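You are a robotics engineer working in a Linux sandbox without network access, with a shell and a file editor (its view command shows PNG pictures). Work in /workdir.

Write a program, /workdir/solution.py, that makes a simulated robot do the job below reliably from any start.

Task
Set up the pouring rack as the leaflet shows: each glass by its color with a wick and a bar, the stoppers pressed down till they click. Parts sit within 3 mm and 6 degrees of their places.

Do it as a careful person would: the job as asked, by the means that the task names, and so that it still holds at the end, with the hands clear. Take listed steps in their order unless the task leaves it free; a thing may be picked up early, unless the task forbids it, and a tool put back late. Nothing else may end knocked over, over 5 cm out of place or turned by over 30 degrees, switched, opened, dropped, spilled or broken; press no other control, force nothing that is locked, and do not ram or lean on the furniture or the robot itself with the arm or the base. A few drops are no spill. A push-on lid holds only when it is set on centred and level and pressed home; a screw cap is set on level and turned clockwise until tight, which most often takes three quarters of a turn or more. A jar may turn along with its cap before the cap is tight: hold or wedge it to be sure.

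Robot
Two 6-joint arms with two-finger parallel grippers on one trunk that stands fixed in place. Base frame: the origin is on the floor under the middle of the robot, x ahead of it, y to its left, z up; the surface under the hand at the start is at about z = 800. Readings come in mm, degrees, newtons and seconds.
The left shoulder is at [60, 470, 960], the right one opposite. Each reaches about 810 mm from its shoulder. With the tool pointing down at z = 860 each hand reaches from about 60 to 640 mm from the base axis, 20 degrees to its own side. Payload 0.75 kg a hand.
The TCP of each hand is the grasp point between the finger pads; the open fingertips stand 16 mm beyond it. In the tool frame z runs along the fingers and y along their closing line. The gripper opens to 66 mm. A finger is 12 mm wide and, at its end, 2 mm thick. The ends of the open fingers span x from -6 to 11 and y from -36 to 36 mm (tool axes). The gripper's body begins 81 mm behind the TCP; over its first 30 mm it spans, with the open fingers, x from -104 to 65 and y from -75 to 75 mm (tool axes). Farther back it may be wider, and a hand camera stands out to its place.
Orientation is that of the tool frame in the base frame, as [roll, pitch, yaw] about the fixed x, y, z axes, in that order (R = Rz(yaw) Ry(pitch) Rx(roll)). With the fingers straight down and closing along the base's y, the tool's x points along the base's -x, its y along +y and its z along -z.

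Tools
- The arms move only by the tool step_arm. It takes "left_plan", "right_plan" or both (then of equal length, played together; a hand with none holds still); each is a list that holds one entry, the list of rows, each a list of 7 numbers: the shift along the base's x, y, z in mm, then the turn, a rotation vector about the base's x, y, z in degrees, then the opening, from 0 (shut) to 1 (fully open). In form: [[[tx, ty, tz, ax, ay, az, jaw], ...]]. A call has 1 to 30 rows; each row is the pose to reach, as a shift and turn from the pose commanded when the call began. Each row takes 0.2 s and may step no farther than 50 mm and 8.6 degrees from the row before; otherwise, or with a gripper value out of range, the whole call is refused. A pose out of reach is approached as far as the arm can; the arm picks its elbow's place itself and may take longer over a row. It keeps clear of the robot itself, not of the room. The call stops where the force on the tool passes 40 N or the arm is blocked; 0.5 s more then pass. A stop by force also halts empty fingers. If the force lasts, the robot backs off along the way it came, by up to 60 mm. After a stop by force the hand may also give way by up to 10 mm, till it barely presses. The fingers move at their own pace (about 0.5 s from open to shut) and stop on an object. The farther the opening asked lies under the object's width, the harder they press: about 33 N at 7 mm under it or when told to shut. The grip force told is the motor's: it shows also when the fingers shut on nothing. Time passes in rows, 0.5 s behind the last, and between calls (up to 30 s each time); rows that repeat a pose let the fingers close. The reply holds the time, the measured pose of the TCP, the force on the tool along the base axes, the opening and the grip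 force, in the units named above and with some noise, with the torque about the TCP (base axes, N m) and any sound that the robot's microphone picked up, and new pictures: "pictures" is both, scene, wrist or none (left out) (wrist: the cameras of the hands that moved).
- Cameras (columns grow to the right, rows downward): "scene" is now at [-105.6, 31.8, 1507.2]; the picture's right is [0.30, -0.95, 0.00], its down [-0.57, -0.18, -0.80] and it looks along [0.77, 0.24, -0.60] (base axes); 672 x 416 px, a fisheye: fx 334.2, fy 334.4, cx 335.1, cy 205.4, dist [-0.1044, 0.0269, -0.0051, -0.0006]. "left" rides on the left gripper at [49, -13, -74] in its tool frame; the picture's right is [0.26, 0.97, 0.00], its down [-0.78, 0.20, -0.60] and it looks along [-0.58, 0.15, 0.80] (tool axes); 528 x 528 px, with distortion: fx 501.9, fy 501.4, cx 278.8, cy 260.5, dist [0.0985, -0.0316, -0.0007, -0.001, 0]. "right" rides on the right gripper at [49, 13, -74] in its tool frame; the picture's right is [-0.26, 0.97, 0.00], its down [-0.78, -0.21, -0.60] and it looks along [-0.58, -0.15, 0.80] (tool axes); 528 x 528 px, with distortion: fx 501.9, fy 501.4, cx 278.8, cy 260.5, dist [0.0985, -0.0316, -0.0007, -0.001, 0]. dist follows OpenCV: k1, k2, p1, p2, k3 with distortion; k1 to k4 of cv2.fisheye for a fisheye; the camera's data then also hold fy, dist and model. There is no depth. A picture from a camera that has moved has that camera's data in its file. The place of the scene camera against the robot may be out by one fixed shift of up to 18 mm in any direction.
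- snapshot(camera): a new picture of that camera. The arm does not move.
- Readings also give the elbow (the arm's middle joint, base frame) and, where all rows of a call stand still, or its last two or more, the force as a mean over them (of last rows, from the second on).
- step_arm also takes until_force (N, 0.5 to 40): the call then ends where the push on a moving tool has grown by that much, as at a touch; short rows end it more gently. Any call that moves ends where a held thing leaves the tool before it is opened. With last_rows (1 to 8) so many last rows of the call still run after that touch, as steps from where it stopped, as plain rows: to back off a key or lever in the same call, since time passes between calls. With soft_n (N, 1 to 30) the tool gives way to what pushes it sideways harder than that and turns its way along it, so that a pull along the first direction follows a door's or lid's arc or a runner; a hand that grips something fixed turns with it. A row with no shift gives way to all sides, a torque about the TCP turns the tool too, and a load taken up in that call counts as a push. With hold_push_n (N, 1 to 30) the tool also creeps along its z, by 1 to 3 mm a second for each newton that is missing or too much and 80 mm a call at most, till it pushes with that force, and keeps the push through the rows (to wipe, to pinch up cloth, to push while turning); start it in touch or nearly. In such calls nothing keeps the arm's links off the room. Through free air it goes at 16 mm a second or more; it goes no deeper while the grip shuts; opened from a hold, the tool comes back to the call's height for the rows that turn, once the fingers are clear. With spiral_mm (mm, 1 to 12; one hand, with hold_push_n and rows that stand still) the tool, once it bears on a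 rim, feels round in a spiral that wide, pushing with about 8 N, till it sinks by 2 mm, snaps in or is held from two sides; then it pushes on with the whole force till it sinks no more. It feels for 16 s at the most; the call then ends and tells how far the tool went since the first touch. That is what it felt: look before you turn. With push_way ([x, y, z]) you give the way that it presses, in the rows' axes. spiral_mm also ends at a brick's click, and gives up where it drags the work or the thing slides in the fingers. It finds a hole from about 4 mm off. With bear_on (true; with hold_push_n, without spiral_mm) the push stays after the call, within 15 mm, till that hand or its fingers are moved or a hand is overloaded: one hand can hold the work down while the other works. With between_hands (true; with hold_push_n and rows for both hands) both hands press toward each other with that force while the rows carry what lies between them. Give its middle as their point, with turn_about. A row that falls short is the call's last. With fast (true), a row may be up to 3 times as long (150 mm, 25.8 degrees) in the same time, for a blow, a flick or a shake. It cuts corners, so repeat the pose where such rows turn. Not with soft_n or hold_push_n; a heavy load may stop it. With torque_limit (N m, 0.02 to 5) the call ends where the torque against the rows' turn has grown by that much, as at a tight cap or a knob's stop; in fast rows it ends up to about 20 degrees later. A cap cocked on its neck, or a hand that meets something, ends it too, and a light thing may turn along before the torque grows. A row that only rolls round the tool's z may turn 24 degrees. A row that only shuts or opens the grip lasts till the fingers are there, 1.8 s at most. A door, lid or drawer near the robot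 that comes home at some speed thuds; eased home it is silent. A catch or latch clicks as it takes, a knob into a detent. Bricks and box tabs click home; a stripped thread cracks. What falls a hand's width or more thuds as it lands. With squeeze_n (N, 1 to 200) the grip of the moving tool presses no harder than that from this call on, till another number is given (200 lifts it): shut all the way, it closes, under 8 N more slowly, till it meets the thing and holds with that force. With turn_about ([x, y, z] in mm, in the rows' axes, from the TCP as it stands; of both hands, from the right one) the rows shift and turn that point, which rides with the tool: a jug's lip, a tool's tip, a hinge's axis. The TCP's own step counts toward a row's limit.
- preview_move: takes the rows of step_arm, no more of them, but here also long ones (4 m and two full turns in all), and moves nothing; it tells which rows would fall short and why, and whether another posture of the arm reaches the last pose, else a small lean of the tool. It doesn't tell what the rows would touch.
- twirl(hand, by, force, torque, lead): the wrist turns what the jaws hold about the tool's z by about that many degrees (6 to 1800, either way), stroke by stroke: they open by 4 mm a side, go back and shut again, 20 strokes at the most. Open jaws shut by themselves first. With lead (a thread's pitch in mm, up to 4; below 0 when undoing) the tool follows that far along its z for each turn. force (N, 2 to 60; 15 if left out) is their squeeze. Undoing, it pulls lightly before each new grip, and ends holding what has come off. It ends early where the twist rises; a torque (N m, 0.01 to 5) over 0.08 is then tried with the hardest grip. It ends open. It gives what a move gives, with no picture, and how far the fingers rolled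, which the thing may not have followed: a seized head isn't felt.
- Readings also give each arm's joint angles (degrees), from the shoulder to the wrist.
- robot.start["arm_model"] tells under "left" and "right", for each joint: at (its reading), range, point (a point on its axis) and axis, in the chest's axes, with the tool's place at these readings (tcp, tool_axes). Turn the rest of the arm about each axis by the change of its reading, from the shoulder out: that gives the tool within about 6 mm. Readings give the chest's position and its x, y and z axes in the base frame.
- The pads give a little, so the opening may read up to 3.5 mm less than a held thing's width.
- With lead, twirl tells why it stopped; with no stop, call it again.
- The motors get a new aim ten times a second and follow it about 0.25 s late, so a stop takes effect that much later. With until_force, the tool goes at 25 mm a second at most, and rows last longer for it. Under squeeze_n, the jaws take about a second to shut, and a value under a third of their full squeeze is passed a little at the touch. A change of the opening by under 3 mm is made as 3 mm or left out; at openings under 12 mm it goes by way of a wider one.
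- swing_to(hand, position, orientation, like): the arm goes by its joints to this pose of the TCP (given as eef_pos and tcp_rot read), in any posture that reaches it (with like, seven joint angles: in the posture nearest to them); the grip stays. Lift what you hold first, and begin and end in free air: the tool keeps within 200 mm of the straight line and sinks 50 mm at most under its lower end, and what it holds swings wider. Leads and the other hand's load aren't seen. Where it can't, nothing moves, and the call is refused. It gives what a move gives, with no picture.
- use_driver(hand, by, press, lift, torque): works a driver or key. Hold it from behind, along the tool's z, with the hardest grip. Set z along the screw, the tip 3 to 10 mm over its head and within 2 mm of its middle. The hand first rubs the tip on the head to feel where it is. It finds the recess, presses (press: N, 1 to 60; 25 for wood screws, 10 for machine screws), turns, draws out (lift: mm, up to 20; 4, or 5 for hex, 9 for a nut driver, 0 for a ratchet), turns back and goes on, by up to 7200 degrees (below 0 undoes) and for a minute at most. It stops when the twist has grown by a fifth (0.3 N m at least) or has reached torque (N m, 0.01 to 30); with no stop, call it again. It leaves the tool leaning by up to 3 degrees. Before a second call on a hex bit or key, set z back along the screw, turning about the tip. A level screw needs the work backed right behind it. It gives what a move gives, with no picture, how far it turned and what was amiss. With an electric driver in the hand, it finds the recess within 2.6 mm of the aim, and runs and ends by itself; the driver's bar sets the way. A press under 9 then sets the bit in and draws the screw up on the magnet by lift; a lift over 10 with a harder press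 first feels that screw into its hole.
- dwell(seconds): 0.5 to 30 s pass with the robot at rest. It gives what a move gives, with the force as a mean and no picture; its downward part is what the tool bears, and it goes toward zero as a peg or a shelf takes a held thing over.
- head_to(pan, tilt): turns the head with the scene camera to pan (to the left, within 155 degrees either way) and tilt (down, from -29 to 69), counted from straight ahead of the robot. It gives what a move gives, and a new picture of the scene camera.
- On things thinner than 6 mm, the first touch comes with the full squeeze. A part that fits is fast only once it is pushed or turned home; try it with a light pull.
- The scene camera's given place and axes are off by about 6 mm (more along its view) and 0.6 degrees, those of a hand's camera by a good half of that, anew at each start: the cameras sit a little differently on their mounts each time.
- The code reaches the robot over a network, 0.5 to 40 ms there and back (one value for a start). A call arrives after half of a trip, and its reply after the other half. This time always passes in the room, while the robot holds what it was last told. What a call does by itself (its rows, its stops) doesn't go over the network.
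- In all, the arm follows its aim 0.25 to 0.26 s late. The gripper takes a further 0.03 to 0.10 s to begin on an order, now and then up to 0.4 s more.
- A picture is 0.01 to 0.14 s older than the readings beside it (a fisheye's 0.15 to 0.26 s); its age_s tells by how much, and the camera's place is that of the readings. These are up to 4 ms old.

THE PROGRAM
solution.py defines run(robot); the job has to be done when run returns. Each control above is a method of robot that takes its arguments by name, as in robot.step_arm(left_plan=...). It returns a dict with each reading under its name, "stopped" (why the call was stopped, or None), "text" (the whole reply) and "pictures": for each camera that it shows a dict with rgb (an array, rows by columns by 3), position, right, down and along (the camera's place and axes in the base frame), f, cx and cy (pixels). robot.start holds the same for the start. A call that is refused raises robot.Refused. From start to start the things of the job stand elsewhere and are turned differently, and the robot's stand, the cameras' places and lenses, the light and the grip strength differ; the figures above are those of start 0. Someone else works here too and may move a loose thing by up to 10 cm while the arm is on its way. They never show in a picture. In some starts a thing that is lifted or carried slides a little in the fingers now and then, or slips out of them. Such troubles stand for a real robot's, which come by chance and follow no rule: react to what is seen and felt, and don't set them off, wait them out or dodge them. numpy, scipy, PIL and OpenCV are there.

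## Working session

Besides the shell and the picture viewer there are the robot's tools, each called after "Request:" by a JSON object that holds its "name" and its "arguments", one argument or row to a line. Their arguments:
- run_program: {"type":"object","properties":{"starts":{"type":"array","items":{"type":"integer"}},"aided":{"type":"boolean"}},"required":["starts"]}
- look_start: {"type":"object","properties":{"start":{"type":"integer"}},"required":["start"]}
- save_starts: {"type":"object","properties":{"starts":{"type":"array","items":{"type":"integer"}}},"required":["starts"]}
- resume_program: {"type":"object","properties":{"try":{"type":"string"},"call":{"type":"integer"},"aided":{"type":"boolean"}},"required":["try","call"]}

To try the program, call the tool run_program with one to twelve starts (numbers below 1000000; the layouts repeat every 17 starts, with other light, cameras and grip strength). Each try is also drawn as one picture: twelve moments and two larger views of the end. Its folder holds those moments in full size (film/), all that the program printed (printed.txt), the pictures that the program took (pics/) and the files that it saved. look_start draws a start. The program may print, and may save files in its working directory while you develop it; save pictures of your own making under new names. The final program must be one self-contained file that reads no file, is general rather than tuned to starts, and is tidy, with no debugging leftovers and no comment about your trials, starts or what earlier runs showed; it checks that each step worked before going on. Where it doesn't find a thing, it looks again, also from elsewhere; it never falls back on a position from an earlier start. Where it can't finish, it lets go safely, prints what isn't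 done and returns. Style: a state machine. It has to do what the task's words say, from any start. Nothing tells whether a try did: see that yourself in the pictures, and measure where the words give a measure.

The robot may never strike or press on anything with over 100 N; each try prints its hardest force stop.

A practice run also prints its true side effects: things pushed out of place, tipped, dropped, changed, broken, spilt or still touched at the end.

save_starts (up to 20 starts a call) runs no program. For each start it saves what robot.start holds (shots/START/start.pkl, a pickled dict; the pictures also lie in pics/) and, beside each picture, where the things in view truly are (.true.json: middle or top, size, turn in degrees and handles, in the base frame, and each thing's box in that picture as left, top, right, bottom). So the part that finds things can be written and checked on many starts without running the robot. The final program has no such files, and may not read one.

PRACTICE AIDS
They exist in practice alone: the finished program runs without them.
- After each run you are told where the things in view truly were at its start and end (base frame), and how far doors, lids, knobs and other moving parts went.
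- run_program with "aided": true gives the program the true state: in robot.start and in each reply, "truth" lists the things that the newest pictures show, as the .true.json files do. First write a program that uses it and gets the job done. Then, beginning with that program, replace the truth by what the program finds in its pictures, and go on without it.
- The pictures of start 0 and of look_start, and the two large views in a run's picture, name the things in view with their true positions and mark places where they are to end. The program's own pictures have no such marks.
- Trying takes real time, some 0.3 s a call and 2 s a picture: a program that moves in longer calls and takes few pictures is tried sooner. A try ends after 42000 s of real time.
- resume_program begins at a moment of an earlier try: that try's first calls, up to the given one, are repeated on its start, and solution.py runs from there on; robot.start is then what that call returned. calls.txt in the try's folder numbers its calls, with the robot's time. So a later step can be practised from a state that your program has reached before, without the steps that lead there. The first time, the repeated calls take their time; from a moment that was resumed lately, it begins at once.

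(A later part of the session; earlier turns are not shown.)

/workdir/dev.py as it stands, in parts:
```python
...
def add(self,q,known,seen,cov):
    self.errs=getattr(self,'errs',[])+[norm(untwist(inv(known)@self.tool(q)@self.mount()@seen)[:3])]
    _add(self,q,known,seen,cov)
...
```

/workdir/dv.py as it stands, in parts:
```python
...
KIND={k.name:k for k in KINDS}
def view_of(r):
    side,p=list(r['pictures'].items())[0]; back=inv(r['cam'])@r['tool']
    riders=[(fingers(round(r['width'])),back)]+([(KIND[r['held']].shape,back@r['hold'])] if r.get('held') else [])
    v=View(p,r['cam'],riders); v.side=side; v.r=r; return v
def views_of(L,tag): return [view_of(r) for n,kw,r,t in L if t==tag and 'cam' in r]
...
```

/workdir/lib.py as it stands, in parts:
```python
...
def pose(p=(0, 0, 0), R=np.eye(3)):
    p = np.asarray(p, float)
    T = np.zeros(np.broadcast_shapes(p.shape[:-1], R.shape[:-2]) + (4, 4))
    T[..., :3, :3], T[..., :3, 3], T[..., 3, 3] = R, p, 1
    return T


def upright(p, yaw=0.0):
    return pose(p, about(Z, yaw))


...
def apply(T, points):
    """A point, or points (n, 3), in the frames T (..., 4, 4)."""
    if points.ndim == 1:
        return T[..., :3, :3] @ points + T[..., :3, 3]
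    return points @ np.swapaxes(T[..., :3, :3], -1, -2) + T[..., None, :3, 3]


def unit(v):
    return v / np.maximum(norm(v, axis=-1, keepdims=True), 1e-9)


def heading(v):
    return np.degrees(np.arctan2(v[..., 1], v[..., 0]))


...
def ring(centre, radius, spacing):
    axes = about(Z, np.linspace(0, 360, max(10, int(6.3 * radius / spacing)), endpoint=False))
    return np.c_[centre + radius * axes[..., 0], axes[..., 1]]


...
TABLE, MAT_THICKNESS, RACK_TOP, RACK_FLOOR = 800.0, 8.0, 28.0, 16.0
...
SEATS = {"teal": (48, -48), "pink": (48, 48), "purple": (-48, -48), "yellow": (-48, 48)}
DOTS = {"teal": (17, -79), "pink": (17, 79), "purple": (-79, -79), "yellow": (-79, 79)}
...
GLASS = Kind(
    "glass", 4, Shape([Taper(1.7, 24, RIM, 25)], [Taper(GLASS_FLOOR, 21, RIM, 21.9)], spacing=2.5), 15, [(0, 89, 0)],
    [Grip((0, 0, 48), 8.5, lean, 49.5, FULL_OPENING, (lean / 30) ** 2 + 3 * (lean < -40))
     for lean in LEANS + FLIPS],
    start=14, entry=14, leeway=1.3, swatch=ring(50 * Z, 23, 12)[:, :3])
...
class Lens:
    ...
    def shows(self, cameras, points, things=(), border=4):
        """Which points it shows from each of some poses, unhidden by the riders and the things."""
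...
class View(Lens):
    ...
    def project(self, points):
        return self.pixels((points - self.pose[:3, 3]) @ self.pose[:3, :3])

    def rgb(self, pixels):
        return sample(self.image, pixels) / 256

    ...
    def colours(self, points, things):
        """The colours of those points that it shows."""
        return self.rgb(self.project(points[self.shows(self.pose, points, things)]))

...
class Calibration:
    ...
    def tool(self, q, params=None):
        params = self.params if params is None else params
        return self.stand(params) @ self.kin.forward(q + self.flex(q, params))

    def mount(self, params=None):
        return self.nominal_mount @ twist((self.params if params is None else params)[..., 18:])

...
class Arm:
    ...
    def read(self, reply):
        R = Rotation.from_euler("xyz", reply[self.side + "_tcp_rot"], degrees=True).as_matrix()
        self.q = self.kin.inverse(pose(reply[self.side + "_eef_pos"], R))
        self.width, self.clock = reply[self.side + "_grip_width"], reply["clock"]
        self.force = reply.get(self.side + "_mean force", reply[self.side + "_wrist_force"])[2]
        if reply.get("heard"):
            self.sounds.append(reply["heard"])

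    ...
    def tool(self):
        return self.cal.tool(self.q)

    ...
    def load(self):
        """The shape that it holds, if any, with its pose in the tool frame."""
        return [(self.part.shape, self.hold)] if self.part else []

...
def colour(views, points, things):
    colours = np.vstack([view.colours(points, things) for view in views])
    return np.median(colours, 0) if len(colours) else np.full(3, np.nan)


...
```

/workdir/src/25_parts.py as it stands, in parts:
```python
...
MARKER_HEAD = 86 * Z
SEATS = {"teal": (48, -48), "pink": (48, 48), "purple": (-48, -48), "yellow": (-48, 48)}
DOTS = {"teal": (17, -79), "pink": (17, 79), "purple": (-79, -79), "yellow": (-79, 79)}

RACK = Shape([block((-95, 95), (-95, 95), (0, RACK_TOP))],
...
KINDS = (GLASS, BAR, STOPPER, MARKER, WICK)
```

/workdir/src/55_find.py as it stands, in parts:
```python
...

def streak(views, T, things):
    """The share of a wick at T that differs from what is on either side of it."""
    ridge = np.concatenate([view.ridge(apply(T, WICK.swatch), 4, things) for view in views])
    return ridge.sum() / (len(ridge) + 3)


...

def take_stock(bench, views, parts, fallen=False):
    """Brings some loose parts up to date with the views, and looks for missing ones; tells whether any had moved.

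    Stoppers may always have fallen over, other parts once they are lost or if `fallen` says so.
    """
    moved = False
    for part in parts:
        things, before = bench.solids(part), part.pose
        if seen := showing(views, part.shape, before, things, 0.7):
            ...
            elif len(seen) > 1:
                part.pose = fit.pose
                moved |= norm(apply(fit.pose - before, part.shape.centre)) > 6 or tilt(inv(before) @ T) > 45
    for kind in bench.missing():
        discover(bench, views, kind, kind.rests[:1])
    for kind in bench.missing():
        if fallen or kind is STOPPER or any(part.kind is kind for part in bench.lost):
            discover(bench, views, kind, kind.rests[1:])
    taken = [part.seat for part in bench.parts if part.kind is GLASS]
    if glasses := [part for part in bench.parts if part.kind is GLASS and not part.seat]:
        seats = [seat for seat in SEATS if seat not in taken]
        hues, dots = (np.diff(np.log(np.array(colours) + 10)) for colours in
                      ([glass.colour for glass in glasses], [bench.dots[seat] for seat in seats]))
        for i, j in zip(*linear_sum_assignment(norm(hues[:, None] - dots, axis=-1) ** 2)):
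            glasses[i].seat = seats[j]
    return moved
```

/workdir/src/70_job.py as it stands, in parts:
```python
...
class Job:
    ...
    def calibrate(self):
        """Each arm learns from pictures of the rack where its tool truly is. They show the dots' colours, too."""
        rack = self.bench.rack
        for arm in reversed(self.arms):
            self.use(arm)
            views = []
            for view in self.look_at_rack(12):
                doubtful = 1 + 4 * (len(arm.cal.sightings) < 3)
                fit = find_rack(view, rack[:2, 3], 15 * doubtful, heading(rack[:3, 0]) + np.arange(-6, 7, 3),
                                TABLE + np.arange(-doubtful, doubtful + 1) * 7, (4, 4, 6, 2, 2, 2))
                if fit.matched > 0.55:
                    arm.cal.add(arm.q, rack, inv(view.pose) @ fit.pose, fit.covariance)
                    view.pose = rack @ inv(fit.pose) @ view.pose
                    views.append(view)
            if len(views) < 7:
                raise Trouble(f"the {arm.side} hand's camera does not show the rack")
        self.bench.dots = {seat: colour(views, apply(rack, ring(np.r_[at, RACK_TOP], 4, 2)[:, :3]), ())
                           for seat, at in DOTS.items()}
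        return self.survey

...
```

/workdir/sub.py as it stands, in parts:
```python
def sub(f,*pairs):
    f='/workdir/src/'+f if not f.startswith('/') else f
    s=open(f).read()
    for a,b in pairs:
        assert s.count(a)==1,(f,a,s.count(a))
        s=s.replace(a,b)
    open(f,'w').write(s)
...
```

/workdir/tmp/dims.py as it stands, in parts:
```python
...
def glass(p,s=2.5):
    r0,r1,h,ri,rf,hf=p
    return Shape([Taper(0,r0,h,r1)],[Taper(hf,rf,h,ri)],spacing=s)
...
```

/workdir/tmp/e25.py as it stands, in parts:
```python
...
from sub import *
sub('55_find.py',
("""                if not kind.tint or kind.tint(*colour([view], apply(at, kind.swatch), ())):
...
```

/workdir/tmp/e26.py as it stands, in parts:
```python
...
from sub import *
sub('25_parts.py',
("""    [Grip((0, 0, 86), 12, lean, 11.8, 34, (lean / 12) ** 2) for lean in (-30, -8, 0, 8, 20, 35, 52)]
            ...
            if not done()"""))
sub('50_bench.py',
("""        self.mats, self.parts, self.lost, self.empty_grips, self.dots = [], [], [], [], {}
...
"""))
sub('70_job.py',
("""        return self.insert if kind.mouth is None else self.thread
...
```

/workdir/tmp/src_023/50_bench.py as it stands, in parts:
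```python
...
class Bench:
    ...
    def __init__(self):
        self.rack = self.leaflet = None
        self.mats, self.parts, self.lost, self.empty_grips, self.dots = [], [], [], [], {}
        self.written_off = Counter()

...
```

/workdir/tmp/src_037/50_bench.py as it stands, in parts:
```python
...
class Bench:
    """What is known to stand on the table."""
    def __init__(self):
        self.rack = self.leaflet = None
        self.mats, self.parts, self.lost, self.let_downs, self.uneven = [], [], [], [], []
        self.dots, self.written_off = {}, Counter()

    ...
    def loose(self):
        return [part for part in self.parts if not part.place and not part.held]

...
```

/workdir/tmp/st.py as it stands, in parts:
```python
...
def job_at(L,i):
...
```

```bash
cd /workdir/tmp && export OMP_NUM_THREADS=1 OPENBLAS_NUM_THREADS=1 && cat > c1.py <<'E'
"""c1.py RUNS: dot colours and glass colours as measured"""
from st import *
import lib
np.set_printoptions(precision=0)
def calib_views(L):
    J=job_at(L,max(i for i,x in enumerate(L) if x[3]=='calibrate')); out={}
    rack=J.bench.rack
    for n,kw,r,t in L:
        if t=='calibrate' and 'cam' in r:
            v=view_of(r); arm=[a for a in J.arms if a.side==v.side][0]; arm.read(r)
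            v.pose=arm.cal.tool(arm.q)@arm.cal.mount(); out.setdefault(v.side,[]).append(v)
    return rack,out
def truth_glasses(L):
    i=max(i for i,x in enumerate(L) if x[3]=='survey'); B=L[i][2]['bench']
    rack=[x for x in L[0][2]['truth'] if x['name']=='pouring rack'][0]
    G=B['rack']@inv(upright([*rack['centre'][:2],800],rack['yaw']+round((heading(B['rack'][:3,0])-rack['yaw'])/90)*90))
    tr={}
    for n,kw,r,t in L[:i+1]:
        for x in r.get('truth',[]):
            if x['name'].endswith('votive glass'): tr[x['name'].split()[0]]=apply(G,np.array([x['centre']]))[0]
    return B,tr
if __name__=='__main__':
  for run in sys.argv[1:]:
    L=load(run); rack,cv_=calib_views(L); print(run)
    for side,views in cv_.items():
        print('  dots',side,{s:colour(views,apply(rack,ring(np.r_[at,RACK_TOP],4,2)[:,:3]),()) for s,at in DOTS.items()})
    B,tr=truth_glasses(L); views=views_of(L,'survey')
    for k,T,s in B['parts']:
        if k=='glass':
            name=min(tr,key=lambda n:norm(tr[n][:2]-T[:2,3])); others=[(KIND[kk].shape,TT) for kk,TT,_ in B['parts'] if TT is not T]
            print('  true',name,'given',s,colour(views,apply(T,GLASS.swatch),()),colour(views,apply(T,GLASS.swatch),others),[ (v.side[0],len(c),np.median(c,0)) for v in views if len(c:=v.colours(apply(T,GLASS.swatch),others))][:5])
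E
python3 c1.py 038_start95 037_start69 037_start73 037_start78
```

```text
Traceback (most recent call last):
  File "/workdir/tmp/c1.py", line 24, in <module>
    L=load(run); rack,cv_=calib_views(L); print(run)
                          ~~~~~~~~~~~^^^
  File "/workdir/tmp/c1.py", line 10, in calib_views
    v=view_of(r); arm=[a for a in J.arms if a.side==v.side][0]; arm.read(r)
                                                                ~~~~~~~~^^^
  File "/workdir/lib.py", line 745, in read
    R = Rotation.from_euler("xyz", reply[self.side + "_tcp_rot"], degrees=True).as_matrix()
                                   ~~~~~^^^^^^^^^^^^^^^^^^^^^^^^
KeyError: 'right_tcp_rot'
```

```bash
cd /workdir && cat src/40_arm.py
```

```text
# -------------------------------------------------------------------------------------- arms

class Kinematics:
    """An arm as its motors read it. With all joints at zero it points straight up."""

    def __init__(self, model, chest):
        points = np.array(model["point"]) + chest
        self.shoulder = points[1]
        upper = points[3] - points[1]
        self.upper = norm(upper)
        self.crank = np.degrees(np.arctan2(norm(upper[:2]), upper[2])) - model["at"][1]
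        self.fore = norm(points[5] - points[3])
        self.hand = norm(np.array(model["tcp"]) + chest - points[5])

    def frames(self, q):
        """Joint axes, elbow, wrist and tool pose."""
        waist = about(Z, q[..., 0])
        fore = waist @ about(Y, q[..., 1] + q[..., 2])
        rolled = fore @ about(Z, q[..., 3])
        tool = rolled @ about(Y, q[..., 4]) @ about(Z, q[..., 5])
        elbow = self.shoulder + self.upper * (waist @ about(Y, q[..., 1] + self.crank))[..., 2]
        wrist = elbow + self.fore * fore[..., 2]
        axes = np.stack([waist[..., 2], waist[..., 1], waist[..., 1],
                         fore[..., 2], rolled[..., 1], tool[..., 2]], -2)
        return axes, elbow, wrist, pose(wrist + self.hand * tool[..., 2], tool)

    def forward(self, q):
        return self.frames(q)[3]

    def inverse(self, T):
        """Joints for tool poses; beyond its reach the arm comes out stretched."""
        d = T[..., :3, 3] - self.hand * T[..., :3, 2] - self.shoulder
        out, up = norm(d[..., :2], axis=-1), d[..., 2]
        cosine = (out ** 2 + up ** 2 - self.upper ** 2 - self.fore ** 2) / (2 * self.upper * self.fore)
        bend = np.arccos(np.clip(cosine, -1, 1))
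        raised = np.arctan2(out, up) - np.arctan2(self.fore * np.sin(bend), self.upper + self.fore * np.cos(bend))
        waist, shoulder, elbow = heading(d), np.degrees(raised) - self.crank, np.degrees(bend) + self.crank
        M = np.swapaxes(about(Z, waist) @ about(Y, shoulder + elbow), -1, -2) @ T[..., :3, :3]
        return np.stack([waist, shoulder, elbow, heading(M[..., :2, 2]), tilt(M),
                         np.degrees(np.arctan2(M[..., 2, 1], -M[..., 2, 0]))], -1)

    def sinking(self, q):
        """Per mm that the wrist sinks, how it moves outward by the elbow alone and by the shoulder alone."""
        axes, elbow, wrist, _ = self.frames(q)
        ways = [unit(np.cross(axes[..., 1, :], wrist - pivot)) for pivot in (elbow, self.shoulder)]
        return [way / np.maximum(-way[..., 2:], 0.3) * [1, 1, 0] for way in ways]

    def way_down(self, q):
        """Per mm of height, whence the tool comes down with all its main joints turning forward."""
        by_elbow, by_shoulder = self.sinking(q)
        share = 0.4 / np.maximum(norm(by_elbow - by_shoulder, axis=-1, keepdims=True), 0.8)
        return Z - share * by_elbow - (1 - share) * by_shoulder - 0.12 * about(Z, q[..., 0])[..., 1]

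    def torques(self, q, force):
        """Torques (N m) about the joints of a force on the tool."""
        axes, elbow, wrist, tool = self.frames(q)
        levers = tool[:3, 3] - [self.shoulder, self.shoulder, elbow, wrist, wrist, wrist]
        return (axes * np.cross(levers, force)).sum(-1) / 1000

    def gravity(self, q):
        """Rough torques (N m) of the arm's weight about its joints."""
        axes, elbow, wrist, tool = self.frames(q)
        masses = [(1, 0.8, 0.3 * self.shoulder + 0.7 * elbow), (2, 0.63, 0.45 * elbow + 0.55 * wrist),
                  (5, 0.72, apply(tool, np.array([-12.0, 0, -115])))]
        pivots = [self.shoulder, self.shoulder, elbow, wrist, wrist, wrist]
        torques = np.zeros(q.shape)
        for last, mass, centre in masses:
            for j in range(1, last + 1):
                moment = np.cross(centre - pivots[j], -9.81e-3 * mass * Z)
                torques[..., j] += (axes[..., j, :] * moment).sum(-1)
        return torques


class Calibration:
    """Where the tool and its camera truly are, learnt from pictures of the rack.

    The parameters are the arm's stand (6), joint offsets (6), give per N m (6) and camera mount (6).
    """

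    SPREAD = np.array([12, 12, 3, .3, .3, 1.5, .1, 2, 2, 2, 2, 2,
                       .01, .15, .2, .5, .5, .01, 3, 3, 3, .35, .35, .35])
    UNEXPLAINED = np.diag([.2, .2, .2, .05, .05, .05]) ** 2

    def __init__(self, kinematics, mount):
        self.kin, self.nominal_mount = kinematics, mount
        self.params = np.zeros(24)
        self.sightings = []

    def stand(self, params):
        return pose(self.kin.shoulder) @ twist(params[..., :6]) @ pose(-self.kin.shoulder)

    def flex(self, q, params):
        return params[..., 6:12] + params[..., 12:18] * self.kin.gravity(q)

    def tool(self, q, params=None):
        params = self.params if params is None else params
        return self.stand(params) @ self.kin.forward(q + self.flex(q, params))

    def mount(self, params=None):
        return self.nominal_mount @ twist((self.params if params is None else params)[..., 18:])

    def joints(self, T):
        """The readings at which the tool truly is at T."""
        q = true = self.kin.inverse(inv(self.stand(self.params)) @ T)
        for _ in range(2):
            q = true - self.flex(q, self.params)
        return q

    def add(self, q, known, seen, covariance):
        """Learns from a thing at a known pose that the camera saw at `seen` (camera axes) at the readings q."""
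        self.sightings.append((q, known, inv(seen), inv(np.linalg.cholesky(covariance + self.UNEXPLAINED))))
        q, known, unseen, weight = (np.array(column) for column in zip(*self.sightings))
        for _ in range(3):
            trials = (self.params + np.vstack([np.zeros(24), 1e-3 * np.eye(24)]))[:, None]
            errors = untwist(unseen @ inv(self.tool(q, trials) @ self.mount(trials)) @ known)
            errors = np.einsum("nij,tnj->tni", weight, errors)
            misfit = (errors[0] ** 2).sum(-1, keepdims=True)
            errors *= (1 + misfit / max(25, 4 * np.median(misfit))) ** -0.5
            slope = (errors[1:] - errors[0]).reshape(24, -1) / 1e-3
            normal = slope @ slope.T + np.diag(self.SPREAD ** -2)
            self.params = self.params - np.linalg.solve(
                normal, slope @ errors[0].ravel() + self.params * self.SPREAD ** -2)


class Trouble(Exception):
    """A step did not go as planned."""


class Arm:
    """Moves one arm to true poses, making up for its sag and for most of the friction in its joints."""

    LOWEST = np.array([-168, -98, 27, -150, 15, -171])
    HIGHEST = np.array([168, 66, 160, 150, 121, 171])
    EASE = np.array([5, 4, 9, 20, 5, 4])
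    PACE = np.array([4, 4, 5, 7, 6, 8])
    SAG = np.array([0, 0.16, 0.2, 0.4, 0.4, 0])
    FRICTION = np.array([0.12, 0.05, 0.3, 0.15, 0.15, 0.25])
    FRICTION_PER_LOAD = np.array([0, 0.09, 0, 0, 0, 0])
    TOUCH = 3.5

    def __init__(self, robot, side):
        self.robot, self.side = robot, side
        model, chest = robot.start["arm_model"][side], np.array(robot.start["chest position"])
        tool = pose(model["tcp"] + chest, Rotation.from_matrix(np.transpose(model["tool_axes"])).as_matrix())
        self.picture = robot.start["pictures"][side]
        self.kin = Kinematics(model, chest)
        self.cal = Calibration(self.kin, inv(tool) @ camera_pose(self.picture))
        self.parking = pose(self.kin.shoulder * [1, 0.92, 1] + [170, 0, 140], pointing(180, 0))
        self.play, self.opening = np.zeros(6), FULL_OPENING
        self.part = self.hold = self.taken = None
        self.sounds, self.unopposed = [], 2.0
        self.read(robot.start)

    def read(self, reply):
        R = Rotation.from_euler("xyz", reply[self.side + "_tcp_rot"], degrees=True).as_matrix()
        self.q = self.kin.inverse(pose(reply[self.side + "_eef_pos"], R))
        self.width, self.clock = reply[self.side + "_grip_width"], reply["clock"]
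        self.force = reply.get(self.side + "_mean force", reply[self.side + "_wrist_force"])[2]
        if reply.get("heard"):
            self.sounds.append(reply["heard"])

    @property
    def tool(self):
        return self.cal.tool(self.q)

    @property
    def load(self):
        """The shape that it holds, if any, with its pose in the tool frame."""
        return [(self.part.shape, self.hold)] if self.part else []

    @property
    def riders(self):
        """What its camera has in front of it."""
        back = inv(self.cal.mount())
        return [(shape, back @ T) for shape, T in [(fingers(round(self.width)), np.eye(4)), *self.load]]

    @property
    def push(self):
        """How much harder it bears down than on its last way down through free air."""
        return self.force - self.unopposed

    def strain(self, q):
        """How near postures are to the ends of the joints' ranges; infinite beyond them."""
        room = np.minimum(q - self.LOWEST, self.HIGHEST - q) / self.EASE
        return np.where(room < 0, np.inf, 1.5 * np.exp(-abs(room))).sum(-1)

    def aim(self, q, push=0.0):
        """The pose to command for the joints to get to q from the side that they come from, and to push down there."""
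        torque = self.kin.gravity(q)
        friction = self.FRICTION + self.FRICTION_PER_LOAD * abs(torque)
        torque = torque + self.kin.torques(q, push * Z)
        return self.kin.forward(q - self.SAG * torque + friction * self.play)

    def command(self, rows, rest=2, **how):
        rows = [[*map(float, row), self.opening / FULL_OPENING] for row in [*rows, *[rows[-1]] * rest]]
        reply = self.robot.step_arm(**{self.side + "_plan": [rows]}, **how)
        self.read(reply)
        if reply["stopped"] and "spiral_mm" not in how:
            raise Trouble(f"the {self.side} arm stopped: {reply['stopped']}")

    def follow(self, path, turning=True, push=0.0):
        """Goes through a list of joint readings; without `turning` by shifts alone, which are more exact."""
        aims, previous = [self.aim(self.q)], self.q
        for done, q in enumerate(path, 1):
            self.play = np.clip(self.play + (q - previous) / 0.1, -1, 1)
            aim, previous = self.aim(q, push * done / len(path)), q
            if not turning:
                aim = shifted(aims[0], (aim - aims[0])[:3] @ [0, 0, -self.kin.hand, 1])
            aims.extend(line(aims[-1], aim, 48, 8.3))
        for first in range(0, len(aims) - 1, 20):
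            origin, poses = aims[first], np.array(aims[first + 1:first + 21])
            rows = np.c_[poses[:, :3, 3] - origin[:3, 3], rotvec(poses[:, :3, :3] @ origin[:3, :3].T)]
            self.command(rows.round(4), rest=2 * (first + 21 >= len(aims)))

    def straight(self, *stops, step=10.0):
        """The joint readings along straight lines from one of some tool poses to the next."""
        return [q for a, b in zip(stops, stops[1:]) for q in self.cal.joints(line(a, b, step))]

    def swing(self, start, end):
        """The joint readings along a gently started and ended move from one posture to another."""
        count = int(1.3 * (abs(end - start) / self.PACE).max()) + 1
        return start + (end - start) * (1 - np.cos(np.pi * np.arange(1, count + 1) / count))[:, None] / 2

    def raised(self, T, height):
        """Tool poses so much higher, drawn toward the shoulder as far as the arm's reach demands."""
        T = shifted(T, np.multiply.outer(height, Z))
        wrist = apply(T, -self.kin.hand * Z) - apply(self.cal.stand(self.cal.params), self.kin.shoulder)
        out = wrist * [1, 1, 0]
        excess = norm(out, axis=-1) - np.sqrt((self.kin.upper + self.kin.fore - 9) ** 2 - wrist[..., 2] ** 2)
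        return shifted(T, -np.maximum(excess, 0)[..., None] * unit(out))

    def rise(self, height):
        self.follow(self.straight(self.tool, self.raised(self.tool, height)))

    def off(self, point, target):
        """The way from a point of the tool frame to a target."""
        return target - apply(self.tool, point)

    def edge_on(self, shift):
        """Makes as much of a small shift as takes neither shoulder nor elbow back, where friction would hold them."""
        out, sink = about(Z, self.q[0])[:, 0], max(-shift[2], 0)
        allowed = np.clip(shift @ out, *(sink * way @ out for way in self.kin.sinking(self.q)))
        shift = np.r_[shift[:2], -sink] + (allowed - shift @ out) * out
        self.follow(self.straight(self.tool, shifted(self.tool, shift), step=8), turning=False)

    def close_in(self, point, target, R, height):
        """Brings a point of the tool frame down on a target from so high above it, with the tool's axes at R.

        It stops short where it touches something.
        """
        T = pose(target - R @ point, R)
        way = self.kin.way_down(self.cal.joints(T))
        top = shifted(T, height * way)
        self.follow(self.straight(self.tool, shifted(top, 6 * Z), top, shifted(T, 0.6 * height * way)))
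        self.unopposed = min(self.force, self.unopposed + 1.5)
        for share in (0.3, 0.12, 0):
            if self.push < self.TOUCH:
                self.edge_on(self.off(point, target + share * height * way))

    def lower(self, point, target, step=4.5):
        """Takes a point of the tool frame down to a target in short steps, or till it touches something."""
        height = -self.off(point, target)[2]
        for aim in np.linspace(height, 0, int(max(height, 0) / step) + 2)[1:]:
            if self.push < self.TOUCH:
                self.edge_on(self.off(point, target + aim * Z))

    def press(self, most, done):
        """Pushes down ever harder till done() or with so many N."""
        for _ in range(most // 2 + 1):
            if not done() and self.push < most:
                self.follow([self.q] * 2, push=4)

    def feel_in(self, width):
        """Feels round for the hole whose rim the part bears on."""
        self.command([np.zeros(6)], hold_push_n=8, spiral_mm=width, push_way=[0, 0, -1])

    def let_up(self):
        for _ in range(3):
            if self.push > 2:
                self.follow([self.q] * 2, push=-self.push)

    def grip(self, opening):
        if opening != self.opening:
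            self.opening = opening
            self.command([np.zeros(6)])

    def look(self):
        self.picture = self.robot.snapshot(camera=self.side)["pictures"][self.side]
        view = View(self.picture, self.tool @ self.cal.mount(), self.riders[:1])
        if self.part:
            self.check_hold(view)
            view.riders = self.riders
        return view

    def check_hold(self, view):
        """Finds how the part sits in the fingers.

        It counts as slid or swung only where that fits clearly better and explains more of the picture.
        A swing of the marker can be told only while its head does not hide its foot.
        """
        best, least, taken, shape = 0.5, 0, self.taken, self.part.shape
        for slide, swing, handicap in ((0.6, 1.2, 0), (3, 3, 0.12), (8, 15, 0.22)):
            prior = doubt([slide, 0.3, slide, 0.5, swing, 0.7], inv(taken) @ pose(FINGERTIPS - 6 * Z))
            fit = Fit(shape, self.tool @ taken, prior, [view], clues=30)
            if handicap and self.part.kind is MARKER and not fit.share(lambda edges: edges[:, 2] < 20):
                continue
            if fit.matched - handicap > best and fit.explained() > least:
                best, self.hold = fit.matched - handicap, inv(self.tool) @ fit.pose
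                self.taken = self.hold if handicap else taken
            least = max(least, fit.explained(), 300)

    def part_with(self):
        """Notes that it no longer holds its part, which is where it was last held."""
        part, self.part = self.part, None
        part.pose, part.held = self.tool @ self.hold, False
        return part

    def held(self, point):
        """Where a point of the held part is in the tool frame."""
        return apply(self.hold, point)
```

```bash
cd /workdir/tmp && export OMP_NUM_THREADS=1 OPENBLAS_NUM_THREADS=1 && python3 - <<'E'
s=open('c1.py').read()
s=s.replace("""    for n,kw,r,t in L:
        if t=='calibrate' and 'cam' in r:
            v=view_of(r); arm=[a for a in J.arms if a.side==v.side][0]; arm.read(r)""","""    for n,kw,r,t in L:
        if 'left_tcp_rot' in r: last=r
        if t=='calibrate' and 'cam' in r:
            v=view_of(r); arm=[a for a in J.arms if a.side==v.side][0]; arm.read(last)""")
open('c1.py','w').write(s)
E
python3 c1.py 038_start95 037_start69 037_start73 037_start78 | sed 's/array//g'
```

```text
038_start95
  dots right {'teal': ([191., 225., 194.], dtype=float32), 'pink': ([255., 252., 230.], dtype=float32), 'purple': ([254., 233., 249.], dtype=float32), 'yellow': ([255., 255., 201.], dtype=float32)}
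  dots left {'teal': ([188., 227., 209.], dtype=float32), 'pink': ([254., 244., 233.], dtype=float32), 'purple': ([244., 208., 248.], dtype=float32), 'yellow': ([254., 254., 254.], dtype=float32)}
  true purple given yellow [157. 144. 151.] [157. 144. 151.] [('l', 12, ([104.,  78.,  80.], dtype=float32)), ('l', 12, ([154., 137., 144.], dtype=float32)), ('l', 5, ([167., 144., 164.], dtype=float32)), ('l', 12, ([141., 117., 141.], dtype=float32)), ('l', 2, ([157., 130., 161.], dtype=float32))]
  true teal given teal [133. 153. 135.] [133. 153. 135.] [('l', 12, ([123., 154., 137.], dtype=float32)), ('l', 5, ([147., 168., 150.], dtype=float32)), ('l', 12, ([116., 146., 130.], dtype=float32)), ('l', 12, ([138., 165., 145.], dtype=float32)), ('l', 7, ([154., 179., 150.], dtype=float32))]
  true pink given purple [183. 133. 117.] [183. 133. 117.] [('l', 12, ([179., 122.,  96.], dtype=float32)), ('l', 12, ([192., 161., 137.], dtype=float32)), ('l', 12, ([245., 187., 172.], dtype=float32)), ('l', 12, ([162., 109.,  86.], dtype=float32)), ('l', 12, ([148., 111.,  97.], dtype=float32))]
  true yellow given pink [190. 154.  85.] [190. 154.  85.] [('l', 11, ([199., 154.,  85.], dtype=float32)), ('l', 5, ([161., 126.,  77.], dtype=float32)), ('l', 12, ([233., 206., 117.], dtype=float32)), ('l', 4, ([238., 212., 136.], dtype=float32)), ('l', 12, ([158., 131.,  67.], dtype=float32))]
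037_start69
  dots right {'teal': ([156., 187., 166.], dtype=float32), 'pink': ([247., 210., 191.], dtype=float32), 'purple': ([232., 190., 221.], dtype=float32), 'yellow': ([252., 236., 162.], dtype=float32)}
  dots left {'teal': ([182., 220., 199.], dtype=float32), 'pink': ([254., 222., 204.], dtype=float32), 'purple': ([239., 200., 233.], dtype=float32), 'yellow': ([255., 254., 242.], dtype=float32)}
  true yellow given pink [147. 115.  65.] [147. 115.  65.] [('l', 12, ([147., 105.,  48.], dtype=float32)), ('l', 12, ([138., 102.,  48.], dtype=float32)), ('l', 12, ([147., 118.,  68.], dtype=float32)), ('l', 4, ([170., 148.,  90.], dtype=float32)), ('l', 3, ([125.,  99.,  52.], dtype=float32))]
  true pink given yellow [159. 112.  98.] [159. 112.  98.] [('l', 12, ([175., 119.,  95.], dtype=float32)), ('l', 10, ([144., 101.,  79.], dtype=float32)), ('l', 12, ([200., 148., 120.], dtype=float32)), ('l', 8, ([181., 137., 118.], dtype=float32)), ('l', 12, ([113.,  80.,  65.], dtype=float32))]
  true teal given teal [101. 105.  90.] [101. 105.  90.] [('l', 12, ([102., 104.,  84.], dtype=float32)), ('l', 7, ([79., 89., 73.], dtype=float32)), ('l', 10, ([130., 161., 142.], dtype=float32)), ('l', 12, ([114., 140., 122.], dtype=float32)), ('l', 12, ([ 89., 101.,  80.], dtype=float32))]
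  true purple given purple [105.  86.  95.] [105.  86.  95.] [('l', 7, ([110.,  95.,  96.], dtype=float32)), ('l', 12, ([88., 69., 72.], dtype=float32)), ('l', 12, ([105.,  85.,  92.], dtype=float32)), ('l', 5, ([95., 79., 84.], dtype=float32)), ('l', 12, ([168., 136., 164.], dtype=float32))]
037_start73
  dots right {'teal': ([204., 236., 202.], dtype=float32), 'pink': ([255., 255., 236.], dtype=float32), 'purple': ([255., 231., 246.], dtype=float32), 'yellow': ([255., 255., 213.], dtype=float32)}
  dots left {'teal': ([183., 226., 210.], dtype=float32), 'pink': ([244., 227., 221.], dtype=float32), 'purple': ([221., 188., 227.], dtype=float32), 'yellow': ([254., 254., 254.], dtype=float32)}
  true yellow given pink [179. 151.  87.] [179. 151.  87.] [('l', 8, ([160., 135.,  81.], dtype=float32)), ('l', 3, ([135., 110.,  63.], dtype=float32)), ('l', 6, ([147., 123.,  70.], dtype=float32)), ('l', 1, ([190., 168., 102.], dtype=float32)), ('l', 12, ([224., 197., 107.], dtype=float32))]
  true purple given purple [129. 114. 125.] [129. 114. 125.] [('l', 12, ([126., 108., 132.], dtype=float32)), ('l', 8, ([105.,  89.,  96.], dtype=float32)), ('l', 6, ([181., 158., 186.], dtype=float32)), ('l', 8, ([187., 164., 194.], dtype=float32)), ('l', 12, ([185., 154., 191.], dtype=float32))]
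  true pink given yellow [191. 146. 127.] [191. 146. 127.] [('l', 12, ([175., 124., 108.], dtype=float32)), ('l', 6, ([206., 158., 142.], dtype=float32)), ('l', 11, ([176., 137., 120.], dtype=float32)), ('l', 6, ([248., 200., 181.], dtype=float32)), ('l', 6, ([210., 158., 135.], dtype=float32))]
  true teal given teal [106. 128. 104.] [106. 128. 104.] [('l', 12, ([ 91., 107.,  89.], dtype=float32)), ('l', 10, ([123., 120.,  87.], dtype=float32)), ('l', 3, ([136., 163., 147.], dtype=float32)), ('l', 10, ([160., 202., 185.], dtype=float32)), ('l', 12, ([120., 153., 137.], dtype=float32))]
037_start78
  dots right {'teal': ([126., 148., 133.], dtype=float32), 'pink': ([238., 178., 161.], dtype=float32), 'purple': ([187., 156., 176.], dtype=float32), 'yellow': ([246., 207., 118.], dtype=float32)}
  dots left {'teal': ([128., 156., 140.], dtype=float32), 'pink': ([218., 166., 150.], dtype=float32), 'purple': ([185., 152., 182.], dtype=float32), 'yellow': ([243., 208., 123.], dtype=float32)}
  true pink given pink [117.  82.  69.] [117.  82.  69.] [('l', 12, ([173., 129., 116.], dtype=float32)), ('l', 12, ([109.,  77.,  59.], dtype=float32)), ('l', 4, ([109.,  81.,  65.], dtype=float32)), ('l', 12, ([117.,  83.,  70.], dtype=float32)), ('l', 12, ([123.,  85.,  68.], dtype=float32))]
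  true yellow given yellow [133. 105.  53.] [133. 105.  53.] [('l', 12, ([126., 101.,  52.], dtype=float32)), ('l', 12, ([133., 103.,  48.], dtype=float32)), ('l', 4, ([141., 108.,  54.], dtype=float32)), ('l', 12, ([110.,  91.,  52.], dtype=float32)), ('l', 12, ([134., 105.,  52.], dtype=float32))]
  true purple given purple [95. 80. 90.] [95. 80. 90.] [('l', 12, ([89., 75., 84.], dtype=float32)), ('l', 12, ([76., 63., 68.], dtype=float32)), ('l', 3, ([76., 61., 57.], dtype=float32)), ('l', 7, ([102.,  83.,  90.], dtype=float32)), ('l', 12, ([121.,  97., 121.], dtype=float32))]
  true teal given teal [87. 98. 76.] [87. 98. 76.] [('l', 12, ([69., 73., 51.], dtype=float32)), ('l', 12, ([ 99., 125., 111.], dtype=float32)), ('l', 6, ([120., 142., 124.], dtype=float32)), ('l', 7, ([ 96., 100.,  76.], dtype=float32)), ('l', 9, ([79., 81., 68.], dtype=float32))]
```

```bash
cd /workdir/tmp && export OMP_NUM_THREADS=1 OPENBLAS_NUM_THREADS=1 && cat > c2.py <<'E'
"""c2.py RUNS -> c2.pkl: glass colours by true name; colours at the dots for 4 turns"""
from c1 import *
out={}
for run in sys.argv[1:]:
    try:
        L=load(run); rack,cv_=calib_views(L); B,tr=truth_glasses(L); views=views_of(L,'survey')
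        g={}
        for k,T,s in B['parts']:
            if k=='glass':
                name=min(tr,key=lambda n:norm(tr[n][:2]-T[:2,3])); others=[(KIND[kk].shape,TT) for kk,TT,_ in B['parts'] if TT is not T and kk=='glass']
                g[name]=colour(views,apply(T,GLASS.swatch),others)
        d={side:[[colour(vs,apply(rack@upright(np.zeros(3),a),ring(np.r_[at,RACK_TOP],4,2)[:,:3]),()) for at in DOTS.values()] for a in (0,90,180,270)] for side,vs in cv_.items()}
        out[run]=(g,d)
    except Exception as e: print(run,type(e).__name__,str(e)[:50])
pickle.dump(out,open('c2.pkl','wb')); print(len(out))
E
time python3 c2.py $(cd ../runs; ls -d 0{21,23,25,28,29,32,36,37,38}_*) 2>&1 | tail -20
```

```text
71
real	2m10.545s
user	2m4.466s
sys	0m4.372s
```

```bash
cd /workdir/tmp && export OMP_NUM_THREADS=1 OPENBLAS_NUM_THREADS=1 && cat > c3.py <<'E'
from st import *
D=pickle.load(open('c2.pkl','rb')); names=list(SEATS)
hue=lambda c:np.diff(np.log(np.array(c)+10))
H=np.array([[hue(g[n]) for n in names] for g,d in D.values() if len(g)==4]); print(H.shape)
C=np.array([[g[n] for n in names] for g,d in D.values() if len(g)==4]); print(np.median(C,0)); print('mean',H.mean(0),'sd',H.std(0),'sd without cast',(H-H.mean(1,keepdims=True)).std(0))
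N=H.mean(0); m=[];ab=[]
for h in H:
    c=norm(h[:,None]-N,axis=-1)**2
    tot=sorted((c[range(4),p].sum(),p) for p in itertools.permutations(range(4)))
    m.append((tot[1][0]-tot[0][0])*(1 if tot[0][1]==(0,1,2,3) else -1)); ab.append((c.argmin(1)==range(4)).all())
print('joint margins',np.sort(m)[:8].round(3),np.median(m),'single ok',np.mean(ab))
for side in('left','right'):
    t=np.array([[np.log(d[side][a][0][1]/d[side][a][0][0]) for a in range(4)] for g,d in D.values()])
    print(side,'teal g/r true',t[:,0].min(),t[:,0].mean(),'other max',t[:,1:].max(),'margin',(t[:,0]-t[:,1:].max(1)).min())
E
python3 c3.py
```

```text
(71, 4, 2)
[[ 82.4  101.31  84.84]
 [134.    99.96  85.46]
 [ 98.32  83.6   94.8 ]
 [133.46 112.88  61.84]]
mean [[ 0.17 -0.15]
 [-0.29 -0.13]
 [-0.15  0.12]
 [-0.17 -0.54]] sd [[0.05 0.04]
 [0.04 0.04]
 [0.04 0.05]
 [0.04 0.05]] sd without cast [[0.03 0.03]
 [0.02 0.02]
 [0.03 0.03]
 [0.02 0.03]]
joint margins [0.11 0.11 0.12 0.12 0.12 0.13 0.13 0.13] 0.16524626 single ok 1.0
left teal g/r true 0.14759862 0.22563225 other max -0.1989236 margin 0.3847572
right teal g/r true 0.14517066 0.22068816 other max -0.0634899 margin 0.21533614
```

```bash
cd /workdir && export OMP_NUM_THREADS=1 OPENBLAS_NUM_THREADS=1 && cp -r src tmp/src_038 && python3 - <<'E'
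from sub import *
sub('25_parts.py',('''SEATS = {"teal": (48, -48), "pink": (48, 48), "purple": (-48, -48), "yellow": (-48, 48)}
DOTS = {"teal": (17, -79), "pink": (17, 79), "purple": (-79, -79), "yellow": (-79, 79)}
''','''
# The rack's seats and the coloured dots beside them, as the leaflet shows them, and the glasses' colours.
SEATS = {"teal": (48, -48), "pink": (48, 48), "purple": (-48, -48), "yellow": (-48, 48)}
DOTS = {"teal": (17, -79), "pink": (17, 79), "purple": (-79, -79), "yellow": (-79, 79)}
COLOURS = {"teal": (82, 100, 85), "pink": (135, 99, 86), "purple": (99, 84, 96), "yellow": (135, 112, 61)}
'''))
sub('50_bench.py',("self.dots, self.written_off = {}, Counter()","self.written_off = Counter()"))
sub('55_find.py',('''    taken = [part.seat for part in bench.parts if part.kind is GLASS]
    if glasses := [part for part in bench.parts if part.kind is GLASS and not part.seat]:
        seats = [seat for seat in SEATS if seat not in taken]
        hues, dots = (np.diff(np.log(np.array(colours) + 10)) for colours in
                      ([glass.colour for glass in glasses], [bench.dots[seat] for seat in seats]))
        for i, j in zip(*linear_sum_assignment(norm(hues[:, None] - dots, axis=-1) ** 2)):
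            glasses[i].seat = seats[j]
    return moved
''','''    name_glasses(bench)
    return moved
'''),('''def take_stock(bench''','''def name_glasses(bench):
    """Shares out the open seats among the loose glasses by their hues; all at once, so that a colour cast cancels."""
    if glasses := [part for part in bench.loose() if part.kind is GLASS]:
        taken = [part.seat for part in bench.parts if part.kind is GLASS and part not in glasses]
        seats = [seat for seat in SEATS if seat not in taken]
        seen, known = hue([glass.colour for glass in glasses]), hue([COLOURS[seat] for seat in seats])
        for i, j in zip(*linear_sum_assignment(norm(seen[:, None] - known, axis=-1) ** 2)):
            glasses[i].seat = seats[j]


def take_stock(bench'''),('''def streak(views''','''def hue(colours):
    """How much greener than red, and how much bluer than green, colours are."""
    return np.diff(np.log(np.add(colours, 10)))


def streak(views'''))
sub('70_job.py',('''They show the dots' colours, too."""''','''The teal dot tells the rack's turn."""'''),
('''        self.bench.dots = {seat: colour(views, apply(rack, ring(np.r_[at, RACK_TOP], 4, 2)[:, :3]), ())
                           for seat, at in DOTS.items()}
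''','''        turns, dot = rack @ upright(np.zeros(3), np.arange(0, 360, 90)), ring(np.r_[DOTS["teal"], RACK_TOP], 4, 2)
        self.bench.rack = max(turns, key=lambda T: hue(colour(views, apply(T, dot[:, :3]), ()))[0])
'''))
E
awk 'length>120{print FILENAME": "FNR": "length}' src/*; grep -n "dots" src/*; python3 build.py rec.py dev.py; cd tmp; cat > c4.py <<'E'
"""c4.py RUNS: take_stock on the survey views; glass names vs truth"""
from c1 import *
for run in sys.argv[1:]:
    L=load(run); B,tr=truth_glasses(L); b=Bench(); b.rack,b.mats,b.leaflet=B['rack'],B['mats'],B['leaflet']
    b.written_off=Counter({k:k.count for k in KINDS if k is not GLASS})
    take_stock(b,views_of(L,'survey'),[])
    rack,cv_=calib_views(L); views=cv_['left']; res=[]
    for a in (0,90,180,270):
        r0=rack@upright(np.zeros(3),a)
        turns, dot = r0 @ upright(np.zeros(3), np.arange(0, 360, 90)), ring(np.r_[DOTS["teal"], RACK_TOP], 4, 2)
        res.append(np.allclose(max(turns, key=lambda T: hue(colour(views, apply(T, dot[:, :3]), ()))[0]),rack))
    print(run,[(p.seat,min(tr,key=lambda n:norm(tr[n][:2]-p.pose[:2,3]))==p.seat) for p in b.parts],res)
E
python3 c4.py 038_start95 037_start69 037_start73 037_start74 037_start78; python3 -c "
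from st import *
print(hue(list(COLOURS.values())))"; ls ../runs/038_start95/film ../runs/038_start95/pics | grep -v "_right\.\|_left\." | head -40; tail -5 ../runs/038_start95/calls.txt
```

```text
src/25_parts.py:9:# The rack's seats and the coloured dots beside them, as the leaflet shows them, and the glasses' colours.
038_start95 [('purple', True), ('teal', True), ('pink', True), ('yellow', True)] [True, True, True, True]
037_start69 [('yellow', True), ('pink', True), ('teal', True), ('purple', True)] [True, True, True, True]
037_start73 [('yellow', True), ('purple', True), ('pink', True), ('teal', True)] [True, True, True, True]
037_start74 [('yellow', True), ('pink', True), ('teal', True), ('purple', True)] [True, True, True, True]
037_start78 [('pink', True), ('yellow', True), ('purple', True), ('teal', True)] [True, True, True, True]
[[ 0.18 -0.15]
 [-0.29 -0.13]
 [-0.15  0.12]
 [-0.17 -0.54]]
../runs/038_start95/film:
00_0s.png
01_37s.png
02_95s.png
03_144s.png
04_259s.png
05_358s.png
06_554s.png
07_762s.png
08_938s.png
09_1099s.png
10_1373s.png
11_1541s.png

../runs/038_start95/pics:
000_scene.json
000_scene.png
004_scene.json
004_scene.png
934 1532.3 s snapshot
935 1533.9 s step_arm
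936 1533.9 s snapshot
937 1538.7 s step_arm
938 1541.2 s step_arm
```

```bash
cd /workdir/tmp && export OMP_NUM_THREADS=1 OPENBLAS_NUM_THREADS=1 && cat > lf.py <<'E'
"""lf.py RUN: the leaflet rectified from the best hand views"""
from st import *
L=load(sys.argv[1]); B=[r['bench'] for n,kw,r,t in L if 'bench' in r][-1]; T=B['leaflet']
W,H=1260,900
u,v=np.meshgrid(np.linspace(210,-210,W),np.linspace(1,0,H))
P=apply(T,np.stack([148.5*v,u,5+257*v],-1).reshape(-1,3)).reshape(H,W,3)
best=np.zeros((H,W)); out=np.zeros((H,W,3),np.uint8); nrm=T[:3,:3]@unit(np.array([-257,0,148.5]))
for n,kw,r,t in L:
    if 'cam' not in r or t=='calibrate': continue
    cam=r['cam']; 
    if norm(cam[:3,3]-P[H//2,W//2])>520: continue
    vw=view_of(r); Q=P[::10,::10].reshape(-1,3); ok=vw.shows(vw.pose,Q,()).reshape(H//10,W//10)
    if ok.mean()<0.05: continue
    ok=cv2.erode(ok.astype(np.uint8),np.ones((5,5)),borderValue=1); d=cam[:3,3]-P; q=cv2.resize(ok,(W,H),interpolation=0)*np.maximum(d@nrm,0)/norm(d,axis=-1)**3
    m=q>best*1.15; out[m]=vw.rgb(vw.project(P))[m]; best[m]=q[m]
cv2.imwrite('a.png',out[...,::-1])
E
python3 lf.py 037_start78; ls ../runs/009*/pics | head -3
```

```text
000_left.json
000_left.png
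000_right.json
```

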